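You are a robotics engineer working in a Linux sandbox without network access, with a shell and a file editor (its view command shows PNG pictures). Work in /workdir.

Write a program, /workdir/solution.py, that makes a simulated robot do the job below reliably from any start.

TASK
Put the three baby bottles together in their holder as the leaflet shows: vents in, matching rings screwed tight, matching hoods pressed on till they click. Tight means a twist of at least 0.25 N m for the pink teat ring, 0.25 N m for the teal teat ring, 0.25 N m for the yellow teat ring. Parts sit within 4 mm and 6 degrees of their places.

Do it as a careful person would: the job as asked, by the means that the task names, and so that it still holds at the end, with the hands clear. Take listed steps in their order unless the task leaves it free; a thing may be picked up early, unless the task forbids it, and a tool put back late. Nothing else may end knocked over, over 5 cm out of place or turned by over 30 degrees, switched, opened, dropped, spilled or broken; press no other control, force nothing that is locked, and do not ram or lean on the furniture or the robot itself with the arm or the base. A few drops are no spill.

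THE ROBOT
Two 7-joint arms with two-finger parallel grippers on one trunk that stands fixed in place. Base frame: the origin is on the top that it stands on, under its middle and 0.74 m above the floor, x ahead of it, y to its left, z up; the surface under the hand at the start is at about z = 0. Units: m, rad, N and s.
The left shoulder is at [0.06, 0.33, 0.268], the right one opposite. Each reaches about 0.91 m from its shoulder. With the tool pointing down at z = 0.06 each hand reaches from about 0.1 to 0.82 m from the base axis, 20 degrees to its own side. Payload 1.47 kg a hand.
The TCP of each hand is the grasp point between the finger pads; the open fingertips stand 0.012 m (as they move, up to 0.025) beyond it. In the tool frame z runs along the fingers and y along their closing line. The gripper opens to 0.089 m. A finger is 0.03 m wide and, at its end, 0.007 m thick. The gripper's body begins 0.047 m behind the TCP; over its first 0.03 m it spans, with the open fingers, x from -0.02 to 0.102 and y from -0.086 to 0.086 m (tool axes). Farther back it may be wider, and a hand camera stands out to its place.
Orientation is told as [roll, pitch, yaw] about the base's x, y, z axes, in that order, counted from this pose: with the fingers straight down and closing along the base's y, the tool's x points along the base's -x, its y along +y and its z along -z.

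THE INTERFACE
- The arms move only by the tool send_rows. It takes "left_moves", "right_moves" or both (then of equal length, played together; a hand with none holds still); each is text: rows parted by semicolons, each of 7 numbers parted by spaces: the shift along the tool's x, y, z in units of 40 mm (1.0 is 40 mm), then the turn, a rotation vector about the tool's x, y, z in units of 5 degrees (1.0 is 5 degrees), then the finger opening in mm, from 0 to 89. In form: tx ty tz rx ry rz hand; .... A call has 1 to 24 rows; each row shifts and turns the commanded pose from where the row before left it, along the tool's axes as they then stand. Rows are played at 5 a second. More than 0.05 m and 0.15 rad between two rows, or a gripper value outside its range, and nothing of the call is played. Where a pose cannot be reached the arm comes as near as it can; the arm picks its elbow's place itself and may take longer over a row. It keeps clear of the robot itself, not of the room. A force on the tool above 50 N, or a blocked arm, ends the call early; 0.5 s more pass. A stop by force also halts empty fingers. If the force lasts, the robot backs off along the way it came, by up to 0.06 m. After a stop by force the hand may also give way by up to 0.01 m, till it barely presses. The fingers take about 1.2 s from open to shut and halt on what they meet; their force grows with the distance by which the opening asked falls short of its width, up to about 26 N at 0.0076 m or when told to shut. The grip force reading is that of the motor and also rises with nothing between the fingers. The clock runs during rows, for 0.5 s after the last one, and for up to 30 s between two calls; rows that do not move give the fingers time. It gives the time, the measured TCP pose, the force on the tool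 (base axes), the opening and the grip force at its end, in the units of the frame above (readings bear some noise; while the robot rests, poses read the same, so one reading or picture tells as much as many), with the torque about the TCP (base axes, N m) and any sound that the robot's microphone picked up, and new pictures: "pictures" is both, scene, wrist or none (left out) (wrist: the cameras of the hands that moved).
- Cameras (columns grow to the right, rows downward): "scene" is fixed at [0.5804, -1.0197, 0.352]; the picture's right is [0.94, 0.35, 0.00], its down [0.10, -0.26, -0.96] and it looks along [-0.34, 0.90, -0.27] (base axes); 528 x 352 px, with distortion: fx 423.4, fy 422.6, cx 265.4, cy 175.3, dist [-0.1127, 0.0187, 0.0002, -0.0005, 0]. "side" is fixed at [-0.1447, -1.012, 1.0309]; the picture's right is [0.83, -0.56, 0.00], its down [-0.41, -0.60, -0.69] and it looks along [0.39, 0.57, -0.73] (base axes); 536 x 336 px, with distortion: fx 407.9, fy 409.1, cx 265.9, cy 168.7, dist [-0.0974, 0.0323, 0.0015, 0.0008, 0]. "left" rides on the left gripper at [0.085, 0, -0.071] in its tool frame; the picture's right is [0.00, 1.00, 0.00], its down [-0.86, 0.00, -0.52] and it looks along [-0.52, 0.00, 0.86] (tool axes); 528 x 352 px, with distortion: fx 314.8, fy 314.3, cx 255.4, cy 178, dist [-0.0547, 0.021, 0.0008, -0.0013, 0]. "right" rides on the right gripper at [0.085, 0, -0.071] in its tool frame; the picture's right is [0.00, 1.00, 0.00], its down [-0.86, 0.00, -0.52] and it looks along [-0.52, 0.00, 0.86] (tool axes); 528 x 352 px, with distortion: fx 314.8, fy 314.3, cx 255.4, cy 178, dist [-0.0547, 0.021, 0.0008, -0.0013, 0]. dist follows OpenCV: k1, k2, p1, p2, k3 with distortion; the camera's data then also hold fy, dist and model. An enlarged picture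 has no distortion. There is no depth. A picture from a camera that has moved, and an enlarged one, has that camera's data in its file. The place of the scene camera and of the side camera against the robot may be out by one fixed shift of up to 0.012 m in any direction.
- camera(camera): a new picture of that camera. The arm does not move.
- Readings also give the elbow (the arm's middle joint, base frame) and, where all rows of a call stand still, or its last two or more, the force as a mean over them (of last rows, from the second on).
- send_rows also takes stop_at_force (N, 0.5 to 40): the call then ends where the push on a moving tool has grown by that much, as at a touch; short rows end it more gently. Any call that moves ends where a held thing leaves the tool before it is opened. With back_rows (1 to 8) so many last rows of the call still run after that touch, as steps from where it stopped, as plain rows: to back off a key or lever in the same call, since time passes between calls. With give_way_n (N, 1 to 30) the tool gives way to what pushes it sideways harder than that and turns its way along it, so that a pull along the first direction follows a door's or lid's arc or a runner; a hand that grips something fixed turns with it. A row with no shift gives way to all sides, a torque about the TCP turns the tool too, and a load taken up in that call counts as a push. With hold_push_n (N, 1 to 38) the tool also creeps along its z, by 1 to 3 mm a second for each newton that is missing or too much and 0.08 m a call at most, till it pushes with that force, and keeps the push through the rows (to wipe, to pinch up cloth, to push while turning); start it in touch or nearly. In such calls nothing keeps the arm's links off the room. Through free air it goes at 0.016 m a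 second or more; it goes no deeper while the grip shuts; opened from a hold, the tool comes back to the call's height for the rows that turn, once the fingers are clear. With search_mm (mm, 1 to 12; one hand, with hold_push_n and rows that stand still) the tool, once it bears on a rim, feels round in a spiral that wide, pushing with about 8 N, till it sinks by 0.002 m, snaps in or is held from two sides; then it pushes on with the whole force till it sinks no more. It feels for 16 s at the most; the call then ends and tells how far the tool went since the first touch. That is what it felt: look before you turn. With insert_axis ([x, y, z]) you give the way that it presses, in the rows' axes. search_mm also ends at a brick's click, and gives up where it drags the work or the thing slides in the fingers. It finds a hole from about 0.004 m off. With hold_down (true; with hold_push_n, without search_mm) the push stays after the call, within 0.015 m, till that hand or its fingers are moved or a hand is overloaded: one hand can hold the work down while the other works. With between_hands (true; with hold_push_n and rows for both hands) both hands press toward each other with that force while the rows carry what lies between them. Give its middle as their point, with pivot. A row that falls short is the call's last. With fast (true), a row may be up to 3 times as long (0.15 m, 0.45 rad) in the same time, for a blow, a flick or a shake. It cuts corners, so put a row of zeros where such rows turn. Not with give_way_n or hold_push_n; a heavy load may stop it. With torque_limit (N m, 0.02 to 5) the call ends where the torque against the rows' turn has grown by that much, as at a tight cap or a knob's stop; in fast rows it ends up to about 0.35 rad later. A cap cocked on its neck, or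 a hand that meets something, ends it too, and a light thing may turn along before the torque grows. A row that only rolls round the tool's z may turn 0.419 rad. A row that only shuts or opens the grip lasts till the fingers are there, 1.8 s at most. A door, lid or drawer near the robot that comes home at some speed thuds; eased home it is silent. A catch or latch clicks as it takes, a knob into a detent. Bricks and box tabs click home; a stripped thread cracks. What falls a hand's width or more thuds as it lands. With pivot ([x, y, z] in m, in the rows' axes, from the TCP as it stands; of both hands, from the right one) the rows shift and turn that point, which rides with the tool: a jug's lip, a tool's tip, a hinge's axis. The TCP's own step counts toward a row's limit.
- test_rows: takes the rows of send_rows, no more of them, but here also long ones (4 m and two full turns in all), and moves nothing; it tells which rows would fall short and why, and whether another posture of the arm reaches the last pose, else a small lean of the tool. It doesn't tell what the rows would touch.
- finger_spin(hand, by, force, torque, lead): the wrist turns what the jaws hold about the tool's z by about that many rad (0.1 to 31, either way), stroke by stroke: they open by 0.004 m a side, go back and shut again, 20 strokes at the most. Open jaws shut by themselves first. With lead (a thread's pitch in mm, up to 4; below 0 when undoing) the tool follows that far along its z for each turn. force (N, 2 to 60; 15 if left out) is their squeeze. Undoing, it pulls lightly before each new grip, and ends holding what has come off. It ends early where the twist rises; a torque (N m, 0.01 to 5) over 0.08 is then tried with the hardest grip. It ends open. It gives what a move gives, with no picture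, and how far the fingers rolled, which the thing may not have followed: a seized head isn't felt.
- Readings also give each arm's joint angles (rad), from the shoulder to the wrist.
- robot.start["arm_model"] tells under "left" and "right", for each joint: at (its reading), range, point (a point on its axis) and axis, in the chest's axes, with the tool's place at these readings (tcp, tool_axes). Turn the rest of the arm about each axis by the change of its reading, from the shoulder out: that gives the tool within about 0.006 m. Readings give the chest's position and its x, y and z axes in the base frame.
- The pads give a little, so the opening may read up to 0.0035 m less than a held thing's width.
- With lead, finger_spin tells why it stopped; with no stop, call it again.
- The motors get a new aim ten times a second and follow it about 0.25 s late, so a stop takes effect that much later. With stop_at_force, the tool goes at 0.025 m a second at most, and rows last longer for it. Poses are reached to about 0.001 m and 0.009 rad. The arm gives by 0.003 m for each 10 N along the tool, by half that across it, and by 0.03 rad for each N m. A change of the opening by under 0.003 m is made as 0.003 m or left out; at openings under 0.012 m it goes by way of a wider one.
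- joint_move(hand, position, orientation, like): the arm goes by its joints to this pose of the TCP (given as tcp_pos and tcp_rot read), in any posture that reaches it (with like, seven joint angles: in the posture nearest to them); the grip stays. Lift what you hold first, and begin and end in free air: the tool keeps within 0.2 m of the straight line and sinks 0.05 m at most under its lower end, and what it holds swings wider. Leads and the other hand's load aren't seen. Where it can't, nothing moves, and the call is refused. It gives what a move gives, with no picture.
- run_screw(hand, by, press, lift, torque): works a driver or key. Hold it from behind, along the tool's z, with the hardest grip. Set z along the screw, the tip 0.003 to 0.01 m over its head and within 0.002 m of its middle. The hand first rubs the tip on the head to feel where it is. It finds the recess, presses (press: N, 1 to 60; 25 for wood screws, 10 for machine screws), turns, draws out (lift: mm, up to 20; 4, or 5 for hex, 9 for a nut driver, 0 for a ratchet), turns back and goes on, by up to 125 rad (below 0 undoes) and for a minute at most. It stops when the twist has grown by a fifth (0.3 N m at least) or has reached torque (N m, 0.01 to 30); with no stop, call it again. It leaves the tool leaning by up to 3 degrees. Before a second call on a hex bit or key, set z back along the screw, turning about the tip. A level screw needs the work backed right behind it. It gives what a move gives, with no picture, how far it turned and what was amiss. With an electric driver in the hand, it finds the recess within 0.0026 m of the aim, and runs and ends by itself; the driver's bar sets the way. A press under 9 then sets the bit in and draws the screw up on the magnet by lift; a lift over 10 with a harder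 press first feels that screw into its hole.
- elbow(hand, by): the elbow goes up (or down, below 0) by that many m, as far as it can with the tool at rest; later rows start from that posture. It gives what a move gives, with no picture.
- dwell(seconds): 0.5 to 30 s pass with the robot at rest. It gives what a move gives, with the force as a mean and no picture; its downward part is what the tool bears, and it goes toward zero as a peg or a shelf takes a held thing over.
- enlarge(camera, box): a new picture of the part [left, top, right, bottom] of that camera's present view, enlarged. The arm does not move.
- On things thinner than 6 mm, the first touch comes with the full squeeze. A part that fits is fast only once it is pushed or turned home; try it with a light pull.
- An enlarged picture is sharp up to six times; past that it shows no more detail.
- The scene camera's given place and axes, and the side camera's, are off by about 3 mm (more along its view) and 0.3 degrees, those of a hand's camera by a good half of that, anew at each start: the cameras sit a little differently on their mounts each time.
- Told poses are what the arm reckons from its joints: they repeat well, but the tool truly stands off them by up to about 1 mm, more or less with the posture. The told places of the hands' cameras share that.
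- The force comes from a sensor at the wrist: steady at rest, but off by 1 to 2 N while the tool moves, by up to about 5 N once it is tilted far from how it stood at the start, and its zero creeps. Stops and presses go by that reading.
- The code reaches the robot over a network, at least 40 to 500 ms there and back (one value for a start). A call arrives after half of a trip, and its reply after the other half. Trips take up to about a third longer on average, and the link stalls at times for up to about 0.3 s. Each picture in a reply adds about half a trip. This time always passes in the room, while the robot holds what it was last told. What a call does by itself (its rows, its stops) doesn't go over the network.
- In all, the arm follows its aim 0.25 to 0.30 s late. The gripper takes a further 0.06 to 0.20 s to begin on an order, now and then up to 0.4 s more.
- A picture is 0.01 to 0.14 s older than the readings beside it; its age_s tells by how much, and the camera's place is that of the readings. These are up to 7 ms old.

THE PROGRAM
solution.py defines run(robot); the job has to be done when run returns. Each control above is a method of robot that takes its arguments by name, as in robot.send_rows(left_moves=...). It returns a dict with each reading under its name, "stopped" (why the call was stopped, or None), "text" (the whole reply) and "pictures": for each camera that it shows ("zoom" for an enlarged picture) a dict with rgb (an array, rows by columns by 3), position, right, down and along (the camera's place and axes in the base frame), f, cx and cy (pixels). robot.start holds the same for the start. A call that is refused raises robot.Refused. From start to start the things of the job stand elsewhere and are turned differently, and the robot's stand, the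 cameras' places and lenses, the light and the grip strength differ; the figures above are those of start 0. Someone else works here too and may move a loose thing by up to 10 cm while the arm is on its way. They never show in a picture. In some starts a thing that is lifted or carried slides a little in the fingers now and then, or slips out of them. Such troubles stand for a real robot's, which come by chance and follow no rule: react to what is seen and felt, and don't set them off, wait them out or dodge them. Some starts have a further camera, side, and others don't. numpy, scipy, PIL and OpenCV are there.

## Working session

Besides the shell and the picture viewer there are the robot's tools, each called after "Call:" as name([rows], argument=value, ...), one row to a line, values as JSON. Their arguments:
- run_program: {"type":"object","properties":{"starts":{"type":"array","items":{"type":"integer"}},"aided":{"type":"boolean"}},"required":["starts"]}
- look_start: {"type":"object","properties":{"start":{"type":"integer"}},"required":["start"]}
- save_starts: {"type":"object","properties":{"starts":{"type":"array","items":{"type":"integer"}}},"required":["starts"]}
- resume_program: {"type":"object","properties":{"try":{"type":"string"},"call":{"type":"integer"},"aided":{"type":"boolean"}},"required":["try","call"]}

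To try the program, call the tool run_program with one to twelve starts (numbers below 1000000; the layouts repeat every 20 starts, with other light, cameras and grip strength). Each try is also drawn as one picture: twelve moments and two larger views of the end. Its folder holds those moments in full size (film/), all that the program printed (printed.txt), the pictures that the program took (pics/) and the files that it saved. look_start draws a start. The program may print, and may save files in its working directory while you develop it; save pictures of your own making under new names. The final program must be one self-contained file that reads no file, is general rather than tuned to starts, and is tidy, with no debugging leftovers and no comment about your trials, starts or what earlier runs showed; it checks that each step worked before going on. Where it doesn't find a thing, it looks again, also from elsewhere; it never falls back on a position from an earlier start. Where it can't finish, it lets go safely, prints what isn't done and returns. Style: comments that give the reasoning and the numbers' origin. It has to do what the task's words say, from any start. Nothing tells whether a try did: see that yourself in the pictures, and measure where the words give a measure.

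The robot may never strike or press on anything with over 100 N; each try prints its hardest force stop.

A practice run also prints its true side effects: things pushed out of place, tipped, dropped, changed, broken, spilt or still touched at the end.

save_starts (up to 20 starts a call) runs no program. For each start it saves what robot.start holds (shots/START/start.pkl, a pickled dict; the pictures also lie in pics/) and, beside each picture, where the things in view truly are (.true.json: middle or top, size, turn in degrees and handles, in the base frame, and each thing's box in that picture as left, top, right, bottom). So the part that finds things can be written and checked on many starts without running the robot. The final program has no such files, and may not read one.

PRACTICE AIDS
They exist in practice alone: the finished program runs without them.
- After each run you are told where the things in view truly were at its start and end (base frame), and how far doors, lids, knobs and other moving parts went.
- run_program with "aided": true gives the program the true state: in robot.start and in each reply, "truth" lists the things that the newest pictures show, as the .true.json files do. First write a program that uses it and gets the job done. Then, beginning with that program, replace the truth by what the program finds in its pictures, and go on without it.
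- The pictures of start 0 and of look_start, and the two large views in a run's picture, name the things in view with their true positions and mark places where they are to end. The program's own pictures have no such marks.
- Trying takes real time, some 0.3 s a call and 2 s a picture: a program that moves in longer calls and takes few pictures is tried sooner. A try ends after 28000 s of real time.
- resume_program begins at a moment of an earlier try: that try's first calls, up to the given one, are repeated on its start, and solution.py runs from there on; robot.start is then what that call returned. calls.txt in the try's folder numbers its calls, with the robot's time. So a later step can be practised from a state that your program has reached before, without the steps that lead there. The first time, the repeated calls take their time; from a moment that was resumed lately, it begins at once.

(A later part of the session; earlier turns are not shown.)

```bash
cd /workdir; cat src/10_geometry.py src/20_arms.py src/30_things.py
```

```text
import itertools
from collections import Counter, namedtuple

import numpy as np
import cv2
from scipy.spatial.transform import Rotation

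# ----------------------------------------------------------------------------- geometry

UP = np.array([0.0, 0.0, 1.0])
TOOL_DOWN = np.diag([-1.0, 1.0, -1.0])  # the tool's axes at roll = pitch = yaw = 0
HANDS = ("left", "right")


def other(hand):
    return "right" if hand == "left" else "left"


def norm(v):
    return np.linalg.norm(v, axis=-1)


def unit(v):
    v = np.asarray(v, float)
    return v / np.maximum(norm(v), 1e-12)[..., None]


def turn(vector):
    """Rotation matrix of a rotation vector."""
    return Rotation.from_rotvec(vector).as_matrix()


def turn_between(Ra, Rb):
    """Rotation vector, in Ra's own axes, that takes Ra to Rb."""
    return Rotation.from_matrix(np.swapaxes(Ra, -1, -2) @ Rb).as_rotvec()


def heading(angle):
    """Level unit vector."""
    angle = np.asarray(angle, float)
    return np.stack([np.cos(angle), np.sin(angle), np.zeros_like(angle)], -1)


def angle_between(a, b):
    return np.arccos(np.clip(np.sum(unit(a) * unit(b), -1), -1, 1))


def wrap(angle):
    return (angle + np.pi) % (2 * np.pi) - np.pi


def frame_about(axis):
    """Axes whose z is the given one and whose y is level."""
    z = unit(axis)
    y = np.cross(UP, z)
    y = unit(y) if norm(y) > 1e-6 else np.array([0.0, 1.0, 0.0])
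    return np.column_stack([np.cross(y, z), y, z])


def axes_from_xz(x, z):
    return np.stack([x, np.cross(z, x), z], -1)


def box_distance(points, centre, axes, half):
    d = np.abs((points - centre) @ axes) - half
    return norm(np.maximum(d, 0)) + np.minimum(d.max(-1), 0)


# ----------------------------------------------------------------------------- the robot's body

# The right arm as spheres (link, x, y, z, radius), from its foot and with all joints at zero,
# laid over pictures of it. The left arm is its mirror image.
ARM_SPHERES = np.array([
    (0, 0, 0, -0.022, 0.068), (0, 0, 0, 0.04, 0.054), (0, 0, 0, 0.08, 0.054), (0, 0, 0, 0.12, 0.054),
    (0, 0, 0, 0.16, 0.054), (0, -0.085, 0, 0.035, 0.035),
    (1, 0, 0, 0.21, 0.054), (1, 0, 0, 0.268, 0.056), (1, 0, 0.035, 0.268, 0.056),
    (2, 0, 0.085, 0.268, 0.055), (2, 0, 0.085, 0.32, 0.05), (2, 0, 0.075, 0.37, 0.052),
    (2, 0, 0.03, 0.385, 0.054), (2, 0, 0, 0.40, 0.056), (2, 0, 0, 0.455, 0.052),
    (3, 0.015, 0, 0.51, 0.054), (3, 0.0525, 0, 0.561, 0.054), (3, 0.0525, -0.03, 0.561, 0.052),
    (4, 0.0525, -0.085, 0.561, 0.048), (4, 0.02, -0.075, 0.60, 0.046), (4, -0.02, -0.035, 0.63, 0.05),
    (4, -0.025, 0, 0.675, 0.047), (4, -0.025, 0, 0.725, 0.044),
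    (5, -0.025, 0, 0.775, 0.043), (5, -0.025, -0.035, 0.815, 0.042), (5, -0.025, -0.06, 0.86, 0.038),
    (5, -0.025, -0.058, 0.9035, 0.043),
    (6, -0.025, 0, 0.9035, 0.045), (6, -0.06, 0, 0.9035, 0.043), (6, -0.101, 0, 0.905, 0.047),
    (6, -0.101, 0, 0.945, 0.043), (7, -0.101, 0, 0.985, 0.044)])

CAMERA_AT = np.array([0.085, 0.0, -0.071])  # the hand camera in the tool frame, as specified
CAMERA_AXES = np.column_stack([(0, 1, 0), unit((-0.86, 0, -0.52)), unit((-0.52, 0, 0.86))])
FULLY_OPEN = 0.089


def finger_reach(opening):
    """How far the fingertips stand beyond the TCP. They swing on 55 mm links, which gives the
    specified 12 mm when open and 25 mm at the most."""
    return np.sqrt(0.055 ** 2 - (opening / 2 - 0.009) ** 2) - 0.030


def hand_spheres(opening):
    """The gripper as spheres (x, y, z, radius) in the tool frame."""
    tip, pad = finger_reach(opening), opening / 2
    # The knuckle's corner lies 50 mm from its hinge, 0.45 rad outside the link to the finger.
    link = np.arctan2(pad - 0.009, tip + 0.030) + 0.45
    hinge, boss = np.array([0.035, -0.091]), np.array([pad + 0.026, tip - 0.061])
    corner = hinge + 0.050 * np.array([np.sin(link), np.cos(link)])
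    pads, rest = [], []
    for side in (-1, 1):
        for x in (-0.0122, -0.004, 0.004, 0.0122):
            pads.append((x, side * (pad + 0.0035), tip - 0.0035, 0.004))
        for back in (0.011, 0.02, 0.029, 0.037):
            pads += [(x, side * (pad + 0.006), tip - back, 0.006) for x in (-0.0105, 0, 0.0105)]
        for x in (-0.008, 0.008):
            rest += [(x, side * (pad + 0.011), tip - 0.046, 0.009), (x, side * boss[0], boss[1], 0.009),
                     (x, side * (pad / 2 + 0.0155), tip / 2 - 0.061, 0.008)]
        for y, z in (corner, (corner + boss) / 2, (corner + hinge) / 2):
            rest.append((0, side * y, z, 0.009))
    rest += [(x, y, -0.060, 0.015) for x in (-0.012, 0.012) for y in (-0.037, -0.013, 0.013, 0.037)]
    rest += [(0, y, -0.085, 0.031) for y in (-0.024, 0, 0.024)]
    rest += [(0, y, -0.118, 0.037) for y in (-0.02, 0.02)] + [(0, 0, -0.150, 0.044)]
    rest += [(-0.043, 0, z, 0.021) for z in (-0.099, -0.119)]  # the box on the gripper's back
    rest += [(0.092, 0, -0.083, 0.021), (0.072, 0, -0.103, 0.010), (0.058, 0, -0.116, 0.010),
             (0.044, 0, -0.128, 0.010)]  # the camera and its bracket
    return np.array(pads + rest)


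def camera_poses(place, along, rolls):
    """Tool poses that put the hand camera at a place, looking along a direction. At roll 0 the
    picture's bottom, where the fingers show, is its far side."""
    along = unit(along)
    right = unit(np.cross(UP, along))
    right = right * np.cos(rolls)[:, None] + np.cross(along, right) * np.sin(rolls)[:, None]
    R = axes_from_xz(right, np.broadcast_to(along, right.shape)) @ CAMERA_AXES.T
    return place - R @ CAMERA_AT, R


class Arm:
    """Kinematics of one arm, for many postures at once."""

    def __init__(self, model, chest):
        self.limits = np.array(model["range"], float)
        self._set_joints(np.array(model["point"]) + chest, unit(model["axis"]))
        self.tcp = np.array(model["tcp"]) + chest
        self.tool = Rotation.from_matrix(np.array(model["tool_axes"]).T).as_matrix()
        # The model is given at the start's posture: carry it back to all joints at zero.
        self.tcp, self.tool, points, axes = (a[0] for a in self._chain(-np.array([model["at"]])))
        self._set_joints(points, axes)
        self.foot = self.points[0] * [1, 1, 0]
        self.side = np.sign(self.foot[1])  # +1 for the left arm
        self.link = ARM_SPHERES[:, 0].astype(int)
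        self.centres = self.foot + ARM_SPHERES[:, 1:4] * [1, -self.side, 1]
        self.radii = ARM_SPHERES[:, 4]

    def _set_joints(self, points, axes):
        self.points, self.axes = points, axes
        self.cross = np.array([np.cross(np.eye(3), a) for a in axes])

    def _links(self, q):
        """Each link's turn and shift from the zero posture."""
        R, t = [np.tile(np.eye(3), (len(q), 1, 1))], [np.zeros((len(q), 3))]
        sin, cos = np.sin(q)[..., None, None], np.cos(q)[..., None, None]
        for j, K in enumerate(self.cross):
            joint = R[j] @ self.points[j] + t[j]
            R.append(R[j] @ (np.eye(3) + sin[:, j] * K + (1 - cos[:, j]) * (K @ K)))
            t.append(joint - R[-1] @ self.points[j])
        return np.stack(R, 1), np.stack(t, 1)

    def _chain(self, q):
        R, t = self._links(q)
        points = np.einsum("njab,jb->nja", R[:, :7], self.points) + t[:, :7]
        axes = np.einsum("njab,jb->nja", R[:, :7], self.axes)
        return R[:, 7] @ self.tcp + t[:, 7], R[:, 7] @ self.tool, points, axes

    def pose(self, q):
        p, R = self._chain(np.atleast_2d(q))[:2]
        return (p, R) if np.ndim(q) == 2 else (p[0], R[0])

    def spheres(self, q, on_tool):
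        """Centres of the arm's spheres, then of those that ride on the tool, and all radii."""
        R, t = self._links(np.atleast_2d(q))
        arm = np.einsum("nsab,sb->nsa", R[:, self.link], self.centres) + t[:, self.link]
        at_zero = self.tcp + on_tool[:, :3] @ self.tool.T
        hand = at_zero @ np.swapaxes(R[:, 7], 1, 2) + t[:, 7, None]
        return np.concatenate([arm, hand], 1), np.concatenate([self.radii, on_tool[:, 3]])

    def follow(self, p, R, q, steps=6, swivel=1.0):
        """Least joint motion from postures q to poses (p, R), which is how the arm follows rows.
        A small swivel keeps joint 3, and with it the elbow's lean. Also tells which got there."""
        q, weight = np.array(q, float), np.array([1, 1, swivel, 1, 1, 1, 1.0])
        for step in range(steps + 1):
            at, axes_now, points, axes = self._chain(q)
            miss = Rotation.from_matrix(R @ np.swapaxes(axes_now, 1, 2)).as_rotvec()
            miss = np.hstack([p - at, 0.3 * miss])  # 0.3 m makes turns comparable to shifts
            if step == steps or norm(miss).max() < 2e-5:
                return q, norm(miss) < 5e-4
            J = np.concatenate([np.cross(axes, at[:, None] - points), 0.3 * axes], 2) * weight[:, None]
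            gain = np.linalg.solve(np.swapaxes(J, 1, 2) @ J + 2e-5 * np.eye(6), miss[..., None])
            dq = (J @ gain)[..., 0] * weight
            q += dq * np.minimum(1, 0.5 / np.maximum(np.abs(dq).max(1), 1e-9))[:, None]

    def solve(self, p, R, swivels=(0.0,), flips=(1,)):
        """Elbow-up postures for the poses (p, R): (postures, index of each one's pose)."""
        index = np.tile(np.arange(len(p)), len(swivels) * len(flips))
        swivel = np.repeat(swivels, len(p) * len(flips))
        flip = np.tile(np.repeat(flips, len(p)), len(swivels))
        p, R = p[index], R[index]
        # First guess: a two-link arm reaches the wrist, and the wrist turns as a ball joint.
        upper, fore = self.points[3] - self.points[1], self.points[5] - self.points[3]
        a, b, lean_a, lean_b = norm(upper), norm(fore), np.arctan2(*upper[::2]), np.arctan2(*fore[::2])
        offset = self.tool.T @ (self.points[5] - self.tcp)
        sense = self.axes[0, 2]
        q = np.zeros((len(p), 7))
        q[:, 2] = swivel
        beside = np.zeros((len(p), 3))
        for _ in range(3):
            wrist = p + R[:, :, 2] * offset[2] + beside - self.points[1]
            far = np.clip(norm(wrist), abs(a - b) + 0.02, a + b - 0.002)
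            q[:, 1] = (np.arctan2(norm(wrist[:, :2]), wrist[:, 2]) - lean_a
                       - np.arccos((a * a + far * far - b * b) / (2 * a * far)))
            q[:, 3] = np.pi - np.arccos((a * a + b * b - far * far) / (2 * a * b)) + lean_a - lean_b
            q[:, 0], q[:, 4:] = 0, 0
            reached = self._chain(q)[2][:, 5] - self.points[1]
            q[:, 0] = sense * (np.arctan2(wrist[:, 1], wrist[:, 0]) - np.arctan2(reached[:, 1], reached[:, 0]))
            M = np.swapaxes(self._links(q)[0][:, 4], 1, 2) @ R @ self.tool.T
            q[:, 4] = sense * np.arctan2(flip * M[:, 1, 2], flip * M[:, 0, 2])
            q[:, 5] = flip * np.arccos(np.clip(M[:, 2, 2], -1, 1))
            q[:, 6] = sense * np.arctan2(flip * M[:, 2, 1], -flip * M[:, 2, 0])
            points = self._chain(q)[2]
            beside = points[:, 5] - points[:, 6]
            beside -= R[:, :, 2] * np.sum(beside * R[:, :, 2], 1)[:, None]
        q, good = self.follow(p, R, q, steps=14, swivel=0.2)
        q[:, ::2] = wrap(q[:, ::2])
        good &= self.room(q) > 0
        return q[good], index[good]

    def room(self, q):
        """How far the joints stay from their limits, less a reserve: at a limit the arm would
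        swing its elbow instead. The reserve is largest for the rolling joints, which drift most."""
        reserve = np.array([0.15, 0.12, 0.15, 0.05, 0.2, 0.12, 0.25])
        return (np.minimum(q - self.limits[:, 0], self.limits[:, 1] - q) - reserve).min(-1)


# ----------------------------------------------------------------------------- the things of the job

# What a pixel may show. OWN stands for a part's own colour, RIM for the strip round its outline.
UNKNOWN, TABLE, PLAIN, CLEAR, OWN, RIM = range(6)
PAINT = {"pink": 6, "teal": 7, "yellow": 8, "blue": 9}
COLOURS = ("pink", "teal", "yellow")


class Shape:
    """A solid of revolution. Its z runs up its axis, from its lowest point as it is assembled.
    pieces: convex slices, each (its look, [(z, radius), ...]), measured in enlarged pictures.
    waist: where the pads take it: its z and its width there, how far that lies in from the
        fingertips at most, and how far below it they may reach without touching the table.
    rests: the tilts, in degrees, at which it can lie on the table.
    seat: the height of its lowest point when it has been set in its place on the holder.
    entry: from how far above that it can meet anything on its way in."""

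    CELL, SPAN = 0.0005, 0.07

    def __init__(self, name, pieces, waist, rests, seat, entry):
        self.name, self.waist, self.rests, self.seat, self.entry = name, waist, np.radians(rests), seat, entry
        around = heading(np.arange(32) * np.pi / 16)
        self.pieces = [(look, np.vstack([r * around + z * UP for z, r in rings])) for look, rings in pieces]
        self.profile = np.vstack([rings for _, rings in pieces])
        self.height, self.radius = self.profile.max(0)
        self.bound = np.hypot(self.height / 2, self.radius)
        # Signed distances in the half plane (z, radius), as a table.
        rows, cols = int((self.height + 2 * self.SPAN) / self.CELL), int((self.radius + self.SPAN) / self.CELL)
        z, r = np.arange(rows) * self.CELL - self.SPAN, np.arange(cols) * self.CELL
        inside = (r < self.radius_at(z)[:, None]).astype(np.uint8)
        self.table = self.CELL * (cv2.distanceTransform(1 - inside, cv2.DIST_L2, 5)
                                  - cv2.distanceTransform(inside, cv2.DIST_L2, 5))

    def radius_at(self, z):
        return np.interp(z, *self.profile.T, left=0, right=0)

    def lowest(self, tilt):
        """Height of its lowest point over its base point."""
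        return (self.profile @ [np.cos(tilt), -np.sin(tilt)]).min()


BOTTLE = Shape("bottle", [(OWN, [(0, 0.0255), (0.003, 0.028), (0.080, 0.028)]),
                          (CLEAR, [(0.080, 0.0275), (0.093, 0.027), (0.106, 0.0215)]),
                          (CLEAR, [(0.106, 0.0215), (0.118, 0.0215)])],
               waist=(0.078, 0.056, 0.0145, 1), rests=(0, 90, 180), seat=0.008, entry=0.024)
VENT = Shape("vent", [(OWN, [(0, 0.004), (0.061, 0.004)]),
                      (OWN, [(0.061, 0.004), (0.087, 0.0185), (0.094, 0.0185)]),
                      (OWN, [(0.094, 0.021), (0.103, 0.021)])],
             waist=(0.0985, 0.042, 0.009, 1), rests=(79, 10, 180), seat=0.032, entry=0.094)
RING = Shape("teat ring", [(OWN, [(0, 0.0285), (0.0145, 0.0285)]),
                           (OWN, [(0.0145, 0.0258), (0.023, 0.026), (0.0255, 0.024)]),
                           (PLAIN, [(0.0255, 0.0185), (0.032, 0.0185), (0.043, 0.007)]),
                           (PLAIN, [(0.043, 0.006), (0.057, 0.006), (0.0605, 0.003)])],
             waist=(0.011, 0.057, 0.008, 0.008), rests=(0, 90, 120), seat=0.1185, entry=0.017)
HOOD = Shape("hood", [(OWN, [(0, 0.0288), (0.024, 0.0288), (0.0475, 0.0197), (0.0515, 0.015)])],
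             waist=(0.016, 0.0575, 0.0115, 0.012), rests=(0, 90, 112, 180), seat=0.130, entry=0.02)
SHAPES = (BOTTLE, VENT, RING, HOOD)  # in the leaflet's order


class Part:
    """A bottle, vent, ring or hood, and where it is believed to be."""

    def __init__(self, shape, colour, base=(0, 0, 0), axis=UP):
        self.shape, self.colour, self.paint = shape, colour, PAINT[colour]
        self.base, self.axis = np.array(base, float), unit(axis)
        self.paints, self.hollow = [self.paint], shape is BOTTLE
        self.seen = False  # is its place known?
        self.resting = True  # does it rest on something level, in one of its usual ways?
        self.fast = False  # has it been screwed tight or clicked on?

    def __str__(self):
        return f"{self.colour} {self.shape.name}"

    def at(self, z):
        return self.base + z * self.axis

    @property
    def middle(self):
        return self.at(self.shape.height / 2)

    @property
    def tilt(self):
        return angle_between(self.axis, UP)

    def copy(self, base=None, axis=None):
        return Part(self.shape, self.colour, self.base if base is None else base, self.axis if axis is None else axis)

    def rested(self, tilt, towards=0.0, spot=(0, 0, 0)):
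        """A copy that rests on the table with its middle over a spot."""
        axis = heading(towards) * np.sin(tilt) + UP * np.cos(tilt)
        return self.copy(spot - axis * [1, 1, 0] * self.shape.height / 2 - UP * self.shape.lowest(tilt), axis)

    def spheres(self):
        """Spheres (x, y, z, radius) on its axis that cover it."""
        shape, z = self.shape, np.linspace(0.008, self.shape.height - 0.008, 7)
        radii = np.maximum(shape.radius_at(z - 0.006), shape.radius_at(z + 0.006)) + 0.001
        return np.column_stack([self.base + z[:, None] * self.axis, radii])

    def put(self, like):
        self.base, self.axis, self.resting, self.seen = like.base.copy(), like.axis.copy(), like.resting, True

    def move(self, shift, spin=(0, 0, 0)):
        """Shift it, and spin it about its middle."""
        middle, self.axis = self.middle + shift, turn(spin) @ self.axis
        self.base = middle - self.axis * self.shape.height / 2

    def freedom(self):
        """How far a fit may shift and turn it: axes, and the six spreads along and about them.
        What stands flat keeps its height and stays level."""
        axes = frame_about(self.axis)
        axes = axes_from_xz(np.cross(axes[:, 1], UP), UP)
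        if not self.resting:
            return axes, [0.02, 0.02, 0.02, 0.3, 0.3, 0.3]
        if abs(self.axis[2]) > 0.9999:
            return axes, [0.03, 0.03, 0.0002, 1e-5, 1e-5, 1e-5]
        return axes, [0.03, 0.03, 0.002, 0.02 + 0.2 * self.axis[2] ** 2, 0.04, 0.6]

    def pieces(self):
        axes = frame_about(self.axis)
        return [(self.paint if look == OWN else look, self.base + points @ axes.T) for look, points in self.shape.pieces]

    def distance(self, points):
        shape = self.shape
        out = norm(points - self.middle) - shape.bound
        near = out < shape.SPAN
        d = points[near] - self.base
        z = d @ self.axis
        row = np.clip((z + shape.SPAN) / shape.CELL + 0.5, 0, len(shape.table) - 1).astype(int)
        col = np.minimum(norm(d - z[:, None] * self.axis) / shape.CELL + 0.5, shape.table.shape[1] - 1)
        out[near] = np.maximum(out[near], shape.table[row, col.astype(int)])
        return out


class Hold(Part):
    """A part as it sits at the fingers, placed in the tool's frame. Its axis leans from the tool's
    -z towards the camera by lean, and its point at height z lies at (x, depth) in that frame."""

    def __init__(self, part, lean, z, x, depth, width):
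        axis = np.array([np.sin(lean), 0, -np.cos(lean)])
        super().__init__(part.shape, part.colour, np.array([x, 0, depth]) - z * axis, axis)
        self.part, self.width = part, width

    @classmethod
    def by_waist(cls, part, lean):
        """A leaning finger's lower corner would meet the table before a low waist lay on the pad.
        The waist is then shifted towards that corner, 15 mm from the pad's middle."""
        z, width, inset, room = part.shape.waist
        sin, cos = max(abs(np.sin(lean)), 0.01), max(np.cos(lean), 0.3)
        across = np.clip(0.015 - 0.4 * room / sin, 0, 0.009)
        inset = np.clip((room - (0.015 - across) * sin) / cos, 0.005, inset)
        return cls(part, lean, z, -np.sign(lean) * across, finger_reach(width) - inset, width)

    def tool_poses(self, part, spins):
        """The parts are round, so the tool may stand at any spin about a part's axis."""
        R = frame_about(part.axis) @ turn(UP * spins[:, None]) @ frame_about(self.axis).T
        return part.base - R @ self.base, R

    def tool_pose(self, part, near):
        """Of these poses, the one whose axes are nearest to the given ones."""
        now = near @ self.axis
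        R = turn(unit(np.cross(now, part.axis)) * angle_between(now, part.axis)) @ near
        return part.base - R @ self.base, R

    def carried(self, p, R):
        """The part in the room when the tool is at (p, R). It can slide and swing in the pads'
        plane; out of it, it only seems to move, by the camera's own error."""
        part = self.copy(p + R @ self.base, R @ self.axis)
        part.freedom = lambda: (R, [0.006, 0.001, 0.006, 0.005, 0.2, 0.005])
        return part


class Fixture:
    """A white thing made of boxes that stands level. Its x runs along its length.
    BOXES: (middle, half sizes, lean about x), measured in pictures; it is searched for by the first."""

    BOXES, CORNER = (), 0.0
    YAWS, NEAREST = (0, 180), 0.05  # it is searched for at these turns (degrees), from this x on
    SUPPORT = 0.4  # the share of its outline that has to show; a likeness elsewhere has less
    paint, paints, hollow = PLAIN, (), True

    def __init__(self, place=(0, 0), yaw=0.0):
        self.base, self.yaw = np.array([place[0], place[1], 0.0]), yaw

    def __str__(self):
        return type(self).__name__.lower()

    @property
    def middle(self):
        return self.base

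    @property
    def axes(self):
        return turn(UP * self.yaw)

    def to_world(self, points):
        return self.base + np.asarray(points, float) @ self.axes.T

    def move(self, shift, spin=(0, 0, 0)):
        self.base, self.yaw = self.base + shift * np.array([1, 1, 0]), self.yaw + spin[2]

    def freedom(self):
        return np.eye(3), [0.03, 0.03, 1e-5, 1e-5, 1e-5, 0.2]

    def boxes(self):
        axes = self.axes
        return [(self.base + axes @ middle, axes @ turn([lean, 0, 0]), np.array(half)) for middle, half, lean in self.BOXES]

    def pieces(self):
        arc = heading((np.arange(16) + 0.5) * np.pi / 8)
        signs = np.vstack([np.sign(arc) + UP, np.sign(arc) - UP])
        return [(PLAIN, middle + (signs * (half - self.CORNER * (1 - UP)) + self.CORNER * np.vstack([arc, arc])) @ axes.T)
                for middle, axes, half in self.boxes()]

    def distance(self, points):
        return np.min([box_distance(points, *box) for box in self.boxes()], 0)


class Holder(Fixture):
    BOXES, CORNER = [((0, 0, 0.016), (0.128, 0.042, 0.016), 0)], 0.01
    WELLS = (-0.086, 0.0, 0.086)
    paints = [PAINT[colour] for colour in COLOURS]  # on its labels
    order = None  # the colours of its wells, once the labels are read

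    def well(self, colour):
        return self.to_world([self.WELLS[self.order.index(colour)], 0, 0])


class Stand(Fixture):
    BOXES = [((0, 0, 0.101), (0.107, 0.032, 0.002), 0), ((0, 0, 0.002), (0.11, 0.042, 0.002), 0),
             ((-0.105, 0, 0.052), (0.002, 0.032, 0.05), 0), ((0.105, 0, 0.052), (0.002, 0.032, 0.05), 0)]


class Leaflet(Fixture):
    BOXES = [((0, 0, 0.002), (0.21, 0.0965, 0.002), 0), ((0, -0.003, 0.1325), (0.21, 0.002, 0.161), -0.61)]
    YAWS, NEAREST, SUPPORT = (-120, -58), 0.4, 0.3  # it faces the robot; its back is against a white wall

    def wall_distance(self, points):
        """The leaflet stands with its back to a wall."""
        return self.base[0] + 0.08 - points[..., 0]
```

```bash
cd /workdir; cat src/50_motion.py
```

```text
# ----------------------------------------------------------------------------- moving


class Trouble(Exception):
    """A step did not work; whoever catches this looks again and tries anew."""


class Mast(Fixture):
    """The clamp and pole between the arms, triangulated from pictures, and ample room for the head
    on top of the pole. Its x is the base's -y."""
    BOXES = [((0, 0, 0.04), (0.052, 0.052, 0.05), 0), ((0, -0.028, 0.10), (0.03, 0.105, 0.025), 0),
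             ((0, -0.095, 0.46), (0.02, 0.02, 0.38), 0.253), ((0, -0.13, 0.98), (0.11, 0.20, 0.24), 0)]


class Unseen(Fixture):
    """Until the leaflet is found, the far side of the table counts as taken up to above its height."""
    BOXES = [((0.85, 0, 0), (0.27, 1, 0.29), 0), ((0.85, 0, 0), (0.37, 1, 0.19), 0)]


class Scene:
    """What is believed to be where."""

    def __init__(self):
        self.parts = [Part(shape, "blue" if shape is VENT else colour) for shape in SHAPES for colour in COLOURS]
        self.stacks = {colour: [] for colour in COLOURS}  # the parts in each well, from the bottom up
        self.holder = self.stand = self.leaflet = None
        self.mast = Mast(yaw=-np.pi / 2)

    def things(self):
        return [part for part in self.parts if part.seen] + [f for f in (self.holder, self.stand, self.leaflet) if f]

    def loose(self):
        return [part for part in self.parts if not any(part in stack for stack in self.stacks.values())]

    def seat(self, part, colour):
        """The part as it would sit next in a well."""
        stack = self.stacks[colour]
        below = stack[-1].base if stack else self.holder.well(colour)
        return part.copy([below[0], below[1], part.shape.seat], UP)

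    def distance(self, points, skip=()):
        """From each point to the nearest thing, up to 0.15 m; the table itself is not counted."""
        far_side = self.leaflet.wall_distance(points) if self.leaflet else Unseen().distance(points)
        out = np.minimum(np.minimum(self.mast.distance(points), far_side), 0.15)
        low = points[..., 2] < 0.36
        for thing in self.things():
            if thing not in skip:
                out[low] = np.minimum(out[low], thing.distance(points[low]))
        return out


def sphere_gaps(a, ra, b, rb):
    """Least gap between two sets of spheres, for each of the leading index's cases."""
    a, b = a.astype(np.float32), b.astype(np.float32)
    square = (a * a).sum(-1)[..., None] + (b * b).sum(-1)[..., None, :] - 2 * a @ np.swapaxes(b, -1, -2)
    return (np.sqrt(np.maximum(square, 0)) - (ra[:, None] + rb).astype(np.float32)).min((-1, -2))


class Mover:
    """The robot's two arms: where they are, what they hold, and how to move them safely."""

    THING_GAP, ROBOT_GAP = 0.025, 0.025  # kept on the way from one place to the next
    TRAVEL_HEIGHT = 0.14  # above any loose part, even one that someone has moved meanwhile

    def __init__(self, robot, scene):
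        self.robot, self.scene, self.state = robot, scene, robot.start
        chest = np.array(robot.start["chest position"])
        self.arms = {h: Arm(robot.start["arm_model"][h], chest) for h in HANDS}
        self.aim = {h: self.pose(h) for h in HANDS}  # the commanded pose, which rows start from
        self.asked = {h: self.opening(h) for h in HANDS}  # the commanded opening
        self.load = {h: None for h in HANDS}  # the part in the hand, placed in the tool's frame
        self.heard = ""  # the sounds so far
        self.random = np.random.default_rng(0)

    # --- readings

    def pose(self, hand):
        R = Rotation.from_euler("xyz", self.state[hand + "_tcp_rot"]).as_matrix() @ TOOL_DOWN
        return np.array(self.state[hand + "_tcp_pos"]), R

    def joints(self, hand):
        return np.array(self.state[hand + "_joint angles"])

    def opening(self, hand):
        return self.state[hand + "_opening"]

    def force(self, hand):
        return np.array(self.state[hand + "_wrist_force"])

    def call(self, name, **arguments):
        self.state = getattr(self.robot, name)(**arguments)
        self.heard += str(self.state.get("heard") or "")

    # --- clearances

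    def tool_spheres(self, hand):
        spheres = hand_spheres(self.opening(hand))
        return np.vstack([spheres, self.load[hand].spheres()]) if self.load[hand] else spheres

    def body(self, hand, q=None):
        """The spheres of an arm as it stands, or in a posture."""
        centres, radii = self.arms[hand].spheres(self.joints(hand) if q is None else q, self.tool_spheres(hand))
        return centres[0], radii

    def robot_gap(self, hand, centres, radii, beside=None):
        """Least gap to the arm's own earlier links and to the other arm (or the spheres given for it)."""
        link = np.append(self.arms[hand].link, np.full(len(radii) - len(ARM_SPHERES), 8))
        gap = sphere_gaps(centres, radii, *(beside or self.body(other(hand))))
        # The spheres are some 5 mm fatter than the links, which shows where the arm folds up.
        for late, early in ((link >= 5, link <= 2), (link == 8, (link == 3) | (link == 4))):
            gap = np.minimum(gap, 0.012 + sphere_gaps(centres[:, late], radii[late], centres[:, early], radii[early]))
        return gap

    def gaps(self, hand, q, spheres, skip=(), beside=None):
        """For each posture: least gap to the things, to the table and to the robot."""
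        centres, radii = self.arms[hand].spheres(q, spheres)
        moving = np.append(self.arms[hand].link >= 2, np.ones(len(spheres), bool))
        things = (self.scene.distance(centres[:, moving], skip) - radii[moving]).min(1)
        table = (centres[:, moving, 2] - radii[moving]).min(1)
        return things, table, self.robot_gap(hand, centres, radii, beside)

    def slack(self, hand, q):
        """By how much each posture is clear enough for travelling."""
        things, table, robot = self.gaps(hand, q, self.tool_spheres(hand))
        return np.minimum.reduce([things - self.THING_GAP, (table - self.TRAVEL_HEIGHT) / 3, robot - self.ROBOT_GAP])

    # --- travelling by the joints

    def route(self, hand, goal):
        """Postures that lead to the goal in straight joint moves (a two-tree random search), or None."""
        start = self.joints(hand)
        at_ends = self.slack(hand, np.array([start, goal]))

        def between(a, b):
            return a + (b - a) * np.linspace(0, 1, int(np.abs(b - a).max() / 0.04) + 2)[:, None]

        def fine(q):
            # An end may itself be tight; the demand then grows with the distance from it.
            allowed = [s - 0.003 + 0.02 * np.abs(q - e).max(1) for s, e in zip(at_ends, (start, goal))]
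            return self.slack(hand, q) >= np.minimum(0, np.minimum(*allowed))

        def grow(tree, towards):
            near = int(np.argmin(norm((np.array([q for q, _ in tree]) - towards) * JOINT_WEIGHTS)))
            line = between(tree[near][0], towards)
            good = fine(line)
            steps = len(line) - 1 if good.all() else np.argmin(good) - 3
            if steps > 0:
                tree.append((line[steps], near))
            return good.all()

        def branch(tree):
            path, i = [], len(tree) - 1
            while i is not None:
                path.append(tree[i][0])
                i = tree[i][1]
            return path

        trees = [(start, None)], [(goal, None)]
        joined = grow(trees[0], goal)
        for attempt in range(500):
            if joined:
                break
            a, b = trees[attempt % 2], trees[1 - attempt % 2]
            # The tight spots are at the ends, so half of the samples lie round one of them.
            sample = start + (goal - start) * np.clip(self.random.uniform(-0.5, 1.5, 1 + 6 * (attempt % 3 == 0)), 0, 1)
            sample += self.random.normal(size=7) * [1, 1, 0.4, 1, 0.6, 1, 1] * min(0.25 + attempt / 150, 0.8)
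            sample[1] -= 0.3  # leaning back draws the hand in and up
            limits = self.arms[hand].limits
            grow(a, np.clip(sample, limits[:, 0] + 0.2, limits[:, 1] - 0.15))
            joined = grow(b, a[-1][0])
        if not joined:
            return None
        path = branch(trees[0])[::-1] + branch(trees[1])[1:] if len(trees[1]) > 1 else branch(trees[0])[::-1]
        if norm(path[-1] - goal) > 1e-9:
            path.append(goal)
        short = [0]
        while short[-1] < len(path) - 1:
            short.append(next(j for j in range(len(path) - 1, short[-1], -1)
                              if j == short[-1] + 1 or fine(between(path[short[-1]], path[j])).all()))
        return [path[i] for i in short]

    def legs(self, hand, a, b, bow):
        """Split a joint move till each leg is one that joint_move takes directly: the tool within
        bow of its chord (0.2 m are allowed) and 0.035 m under its lower end (0.05 m are allowed)."""
        p = self.arms[hand].pose(a + (b - a) * np.linspace(0, 1, 11)[:, None])[0]
        chord = p[0] + (p[-1] - p[0]) * np.linspace(0, 1, 11)[:, None]
        if norm(p - chord).max() < bow and p[:, 2].min() > min(p[0, 2], p[-1, 2]) - 0.035:
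            return [b]
        return self.legs(hand, a, (a + b) / 2, bow) + self.legs(hand, (a + b) / 2, b, bow)

    def travel(self, hand, goal):
        """Go to a posture along a checked route; False if there is none. Where the robot refuses a
        leg or takes another posture than the one asked, a new route is sought from there."""
        for attempt in range(4):
            path = self.route(hand, goal)
            if path is None:
                return False
            legs = [q for a, b in zip(path, path[1:]) for q in self.legs(hand, a, b, 0.15 / (1 + 2 * attempt))]
            if all(self.leg(hand, q) for q in legs):
                return True
        return False

    def leg(self, hand, q):
        p, R = self.arms[hand].pose(q)
        try:
            self.call("joint_move", hand=hand, position=p.tolist(), like=q.tolist(),
                      orientation=Rotation.from_matrix(R @ TOOL_DOWN).as_euler("xyz").tolist())
        except self.robot.Refused:
            return False
        self.aim[hand] = self.pose(hand) if self.state["stopped"] else (p, R)
        if self.state["stopped"]:
            raise Trouble(f"the {hand} arm was stopped: {self.state['stopped']}")
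        return np.abs(self.joints(hand) - q).max() < 0.5

    def parked(self, hand):
        """Out to the side, with the tool down."""
        arm = self.arms[hand]
        return np.array([arm.side * arm.axes[0, 2] * 1.35, -0.35, 0, 2.05, 0, 1.44, np.clip(self.joints(hand)[6], -2.5, 2.5)])

    def park(self, hand):
        return np.abs(self.joints(hand) - self.parked(hand)).max() < 0.2 or self.travel(hand, self.parked(hand))

    def use(self, hand):
        """Get the other arm out of this one's way, this one giving way first if it has to."""
        if not (self.park(other(hand)) or (self.park(hand) and self.park(other(hand)))):
            raise Trouble(f"no clear way for the {other(hand)} arm")

    # --- moving by rows

    def trace(self, hand, poses, **options):
        """Lead the tool through poses, one a row. Gives why the call stopped, or None."""
        for first in range(0, len(poses), 24):
            chain, lines = [self.aim[hand]] + poses[first:first + 24], []
            for (p0, R0), (p, R) in zip(chain, chain[1:]):
                numbers = [*((p - p0) @ R0 / 0.04), *(np.degrees(turn_between(R0, R)) / 5), self.asked[hand] * 1000]
                lines.append(" ".join(f"{n:.5f}" for n in numbers))
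            self.call("send_rows", **{hand + "_moves": ";".join(lines)}, **options)
            # After a stop or a held push, the robot's aim is about where the tool is.
            self.aim[hand] = self.pose(hand) if self.state["stopped"] or "hold_push_n" in options else chain[-1]
            if self.state["stopped"]:
                return self.state["stopped"]

    def rows(self, hand, p=None, R=None, step=0.025, least=1, **options):
        """Move the tool straight to (p, R), by step or 0.1 rad a row at the most."""
        p0, R0 = self.aim[hand]
        shift, spin = np.zeros(3) if p is None else p - p0, np.zeros(3) if R is None else turn_between(R0, R)
        count = int(max(least, np.ceil(norm(shift) / step), np.ceil(norm(spin) / 0.1)))
        return self.trace(hand, [(p0 + shift * k, R0 @ turn(spin * k)) for k in np.arange(1, count + 1) / count], **options)

    def slide(self, hand, p, R=None, **options):
        """A straight move that has to get there. Rows that the robot can't follow end short silently."""
        R = self.aim[hand][1] if R is None else R
        for _ in range(3):  # after a stop the aim is known only to a few mm, which a second go makes up
            stopped = self.rows(hand, p, R, **options)
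            now, axes = self.pose(hand)
            if not stopped and norm(now - p) < 0.0015 and norm(turn_between(axes, R)) < 0.02:
                return
            self.aim[hand] = now, axes
            if stopped or norm(now - p) > 0.02:
                break
        if stopped or norm(now - p) > 0.003 or norm(turn_between(axes, R)) > 0.05:
            raise Trouble(f"the {hand} hand did not get there: {stopped or 'out of reach'}")

    def grip(self, hand, opening):
        self.asked[hand] = min(opening, FULLY_OPEN)
        self.rows(hand)

    def press(self, hand, newtons, free, deepest):
        """Push down with a force, free being the reading in the air, but not below the TCP height
        deepest. The arm gives 0.3 mm a newton; 1.5 mm a row keeps the push from overshooting."""
        for _ in range(5):
            short = newtons - (self.force(hand)[2] - free)
            if abs(short) < 1.5 or (short > 0 and self.pose(hand)[0][2] < deepest):
                break
            self.rows(hand, self.aim[hand][0] - UP * np.clip(short * 0.0003, -0.012, 0.004), step=0.0015)


JOINT_WEIGHTS = np.array([1.5, 1.5, 1.0, 1.0, 0.6, 0.6, 0.35])  # how much of the arm each joint swings
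```

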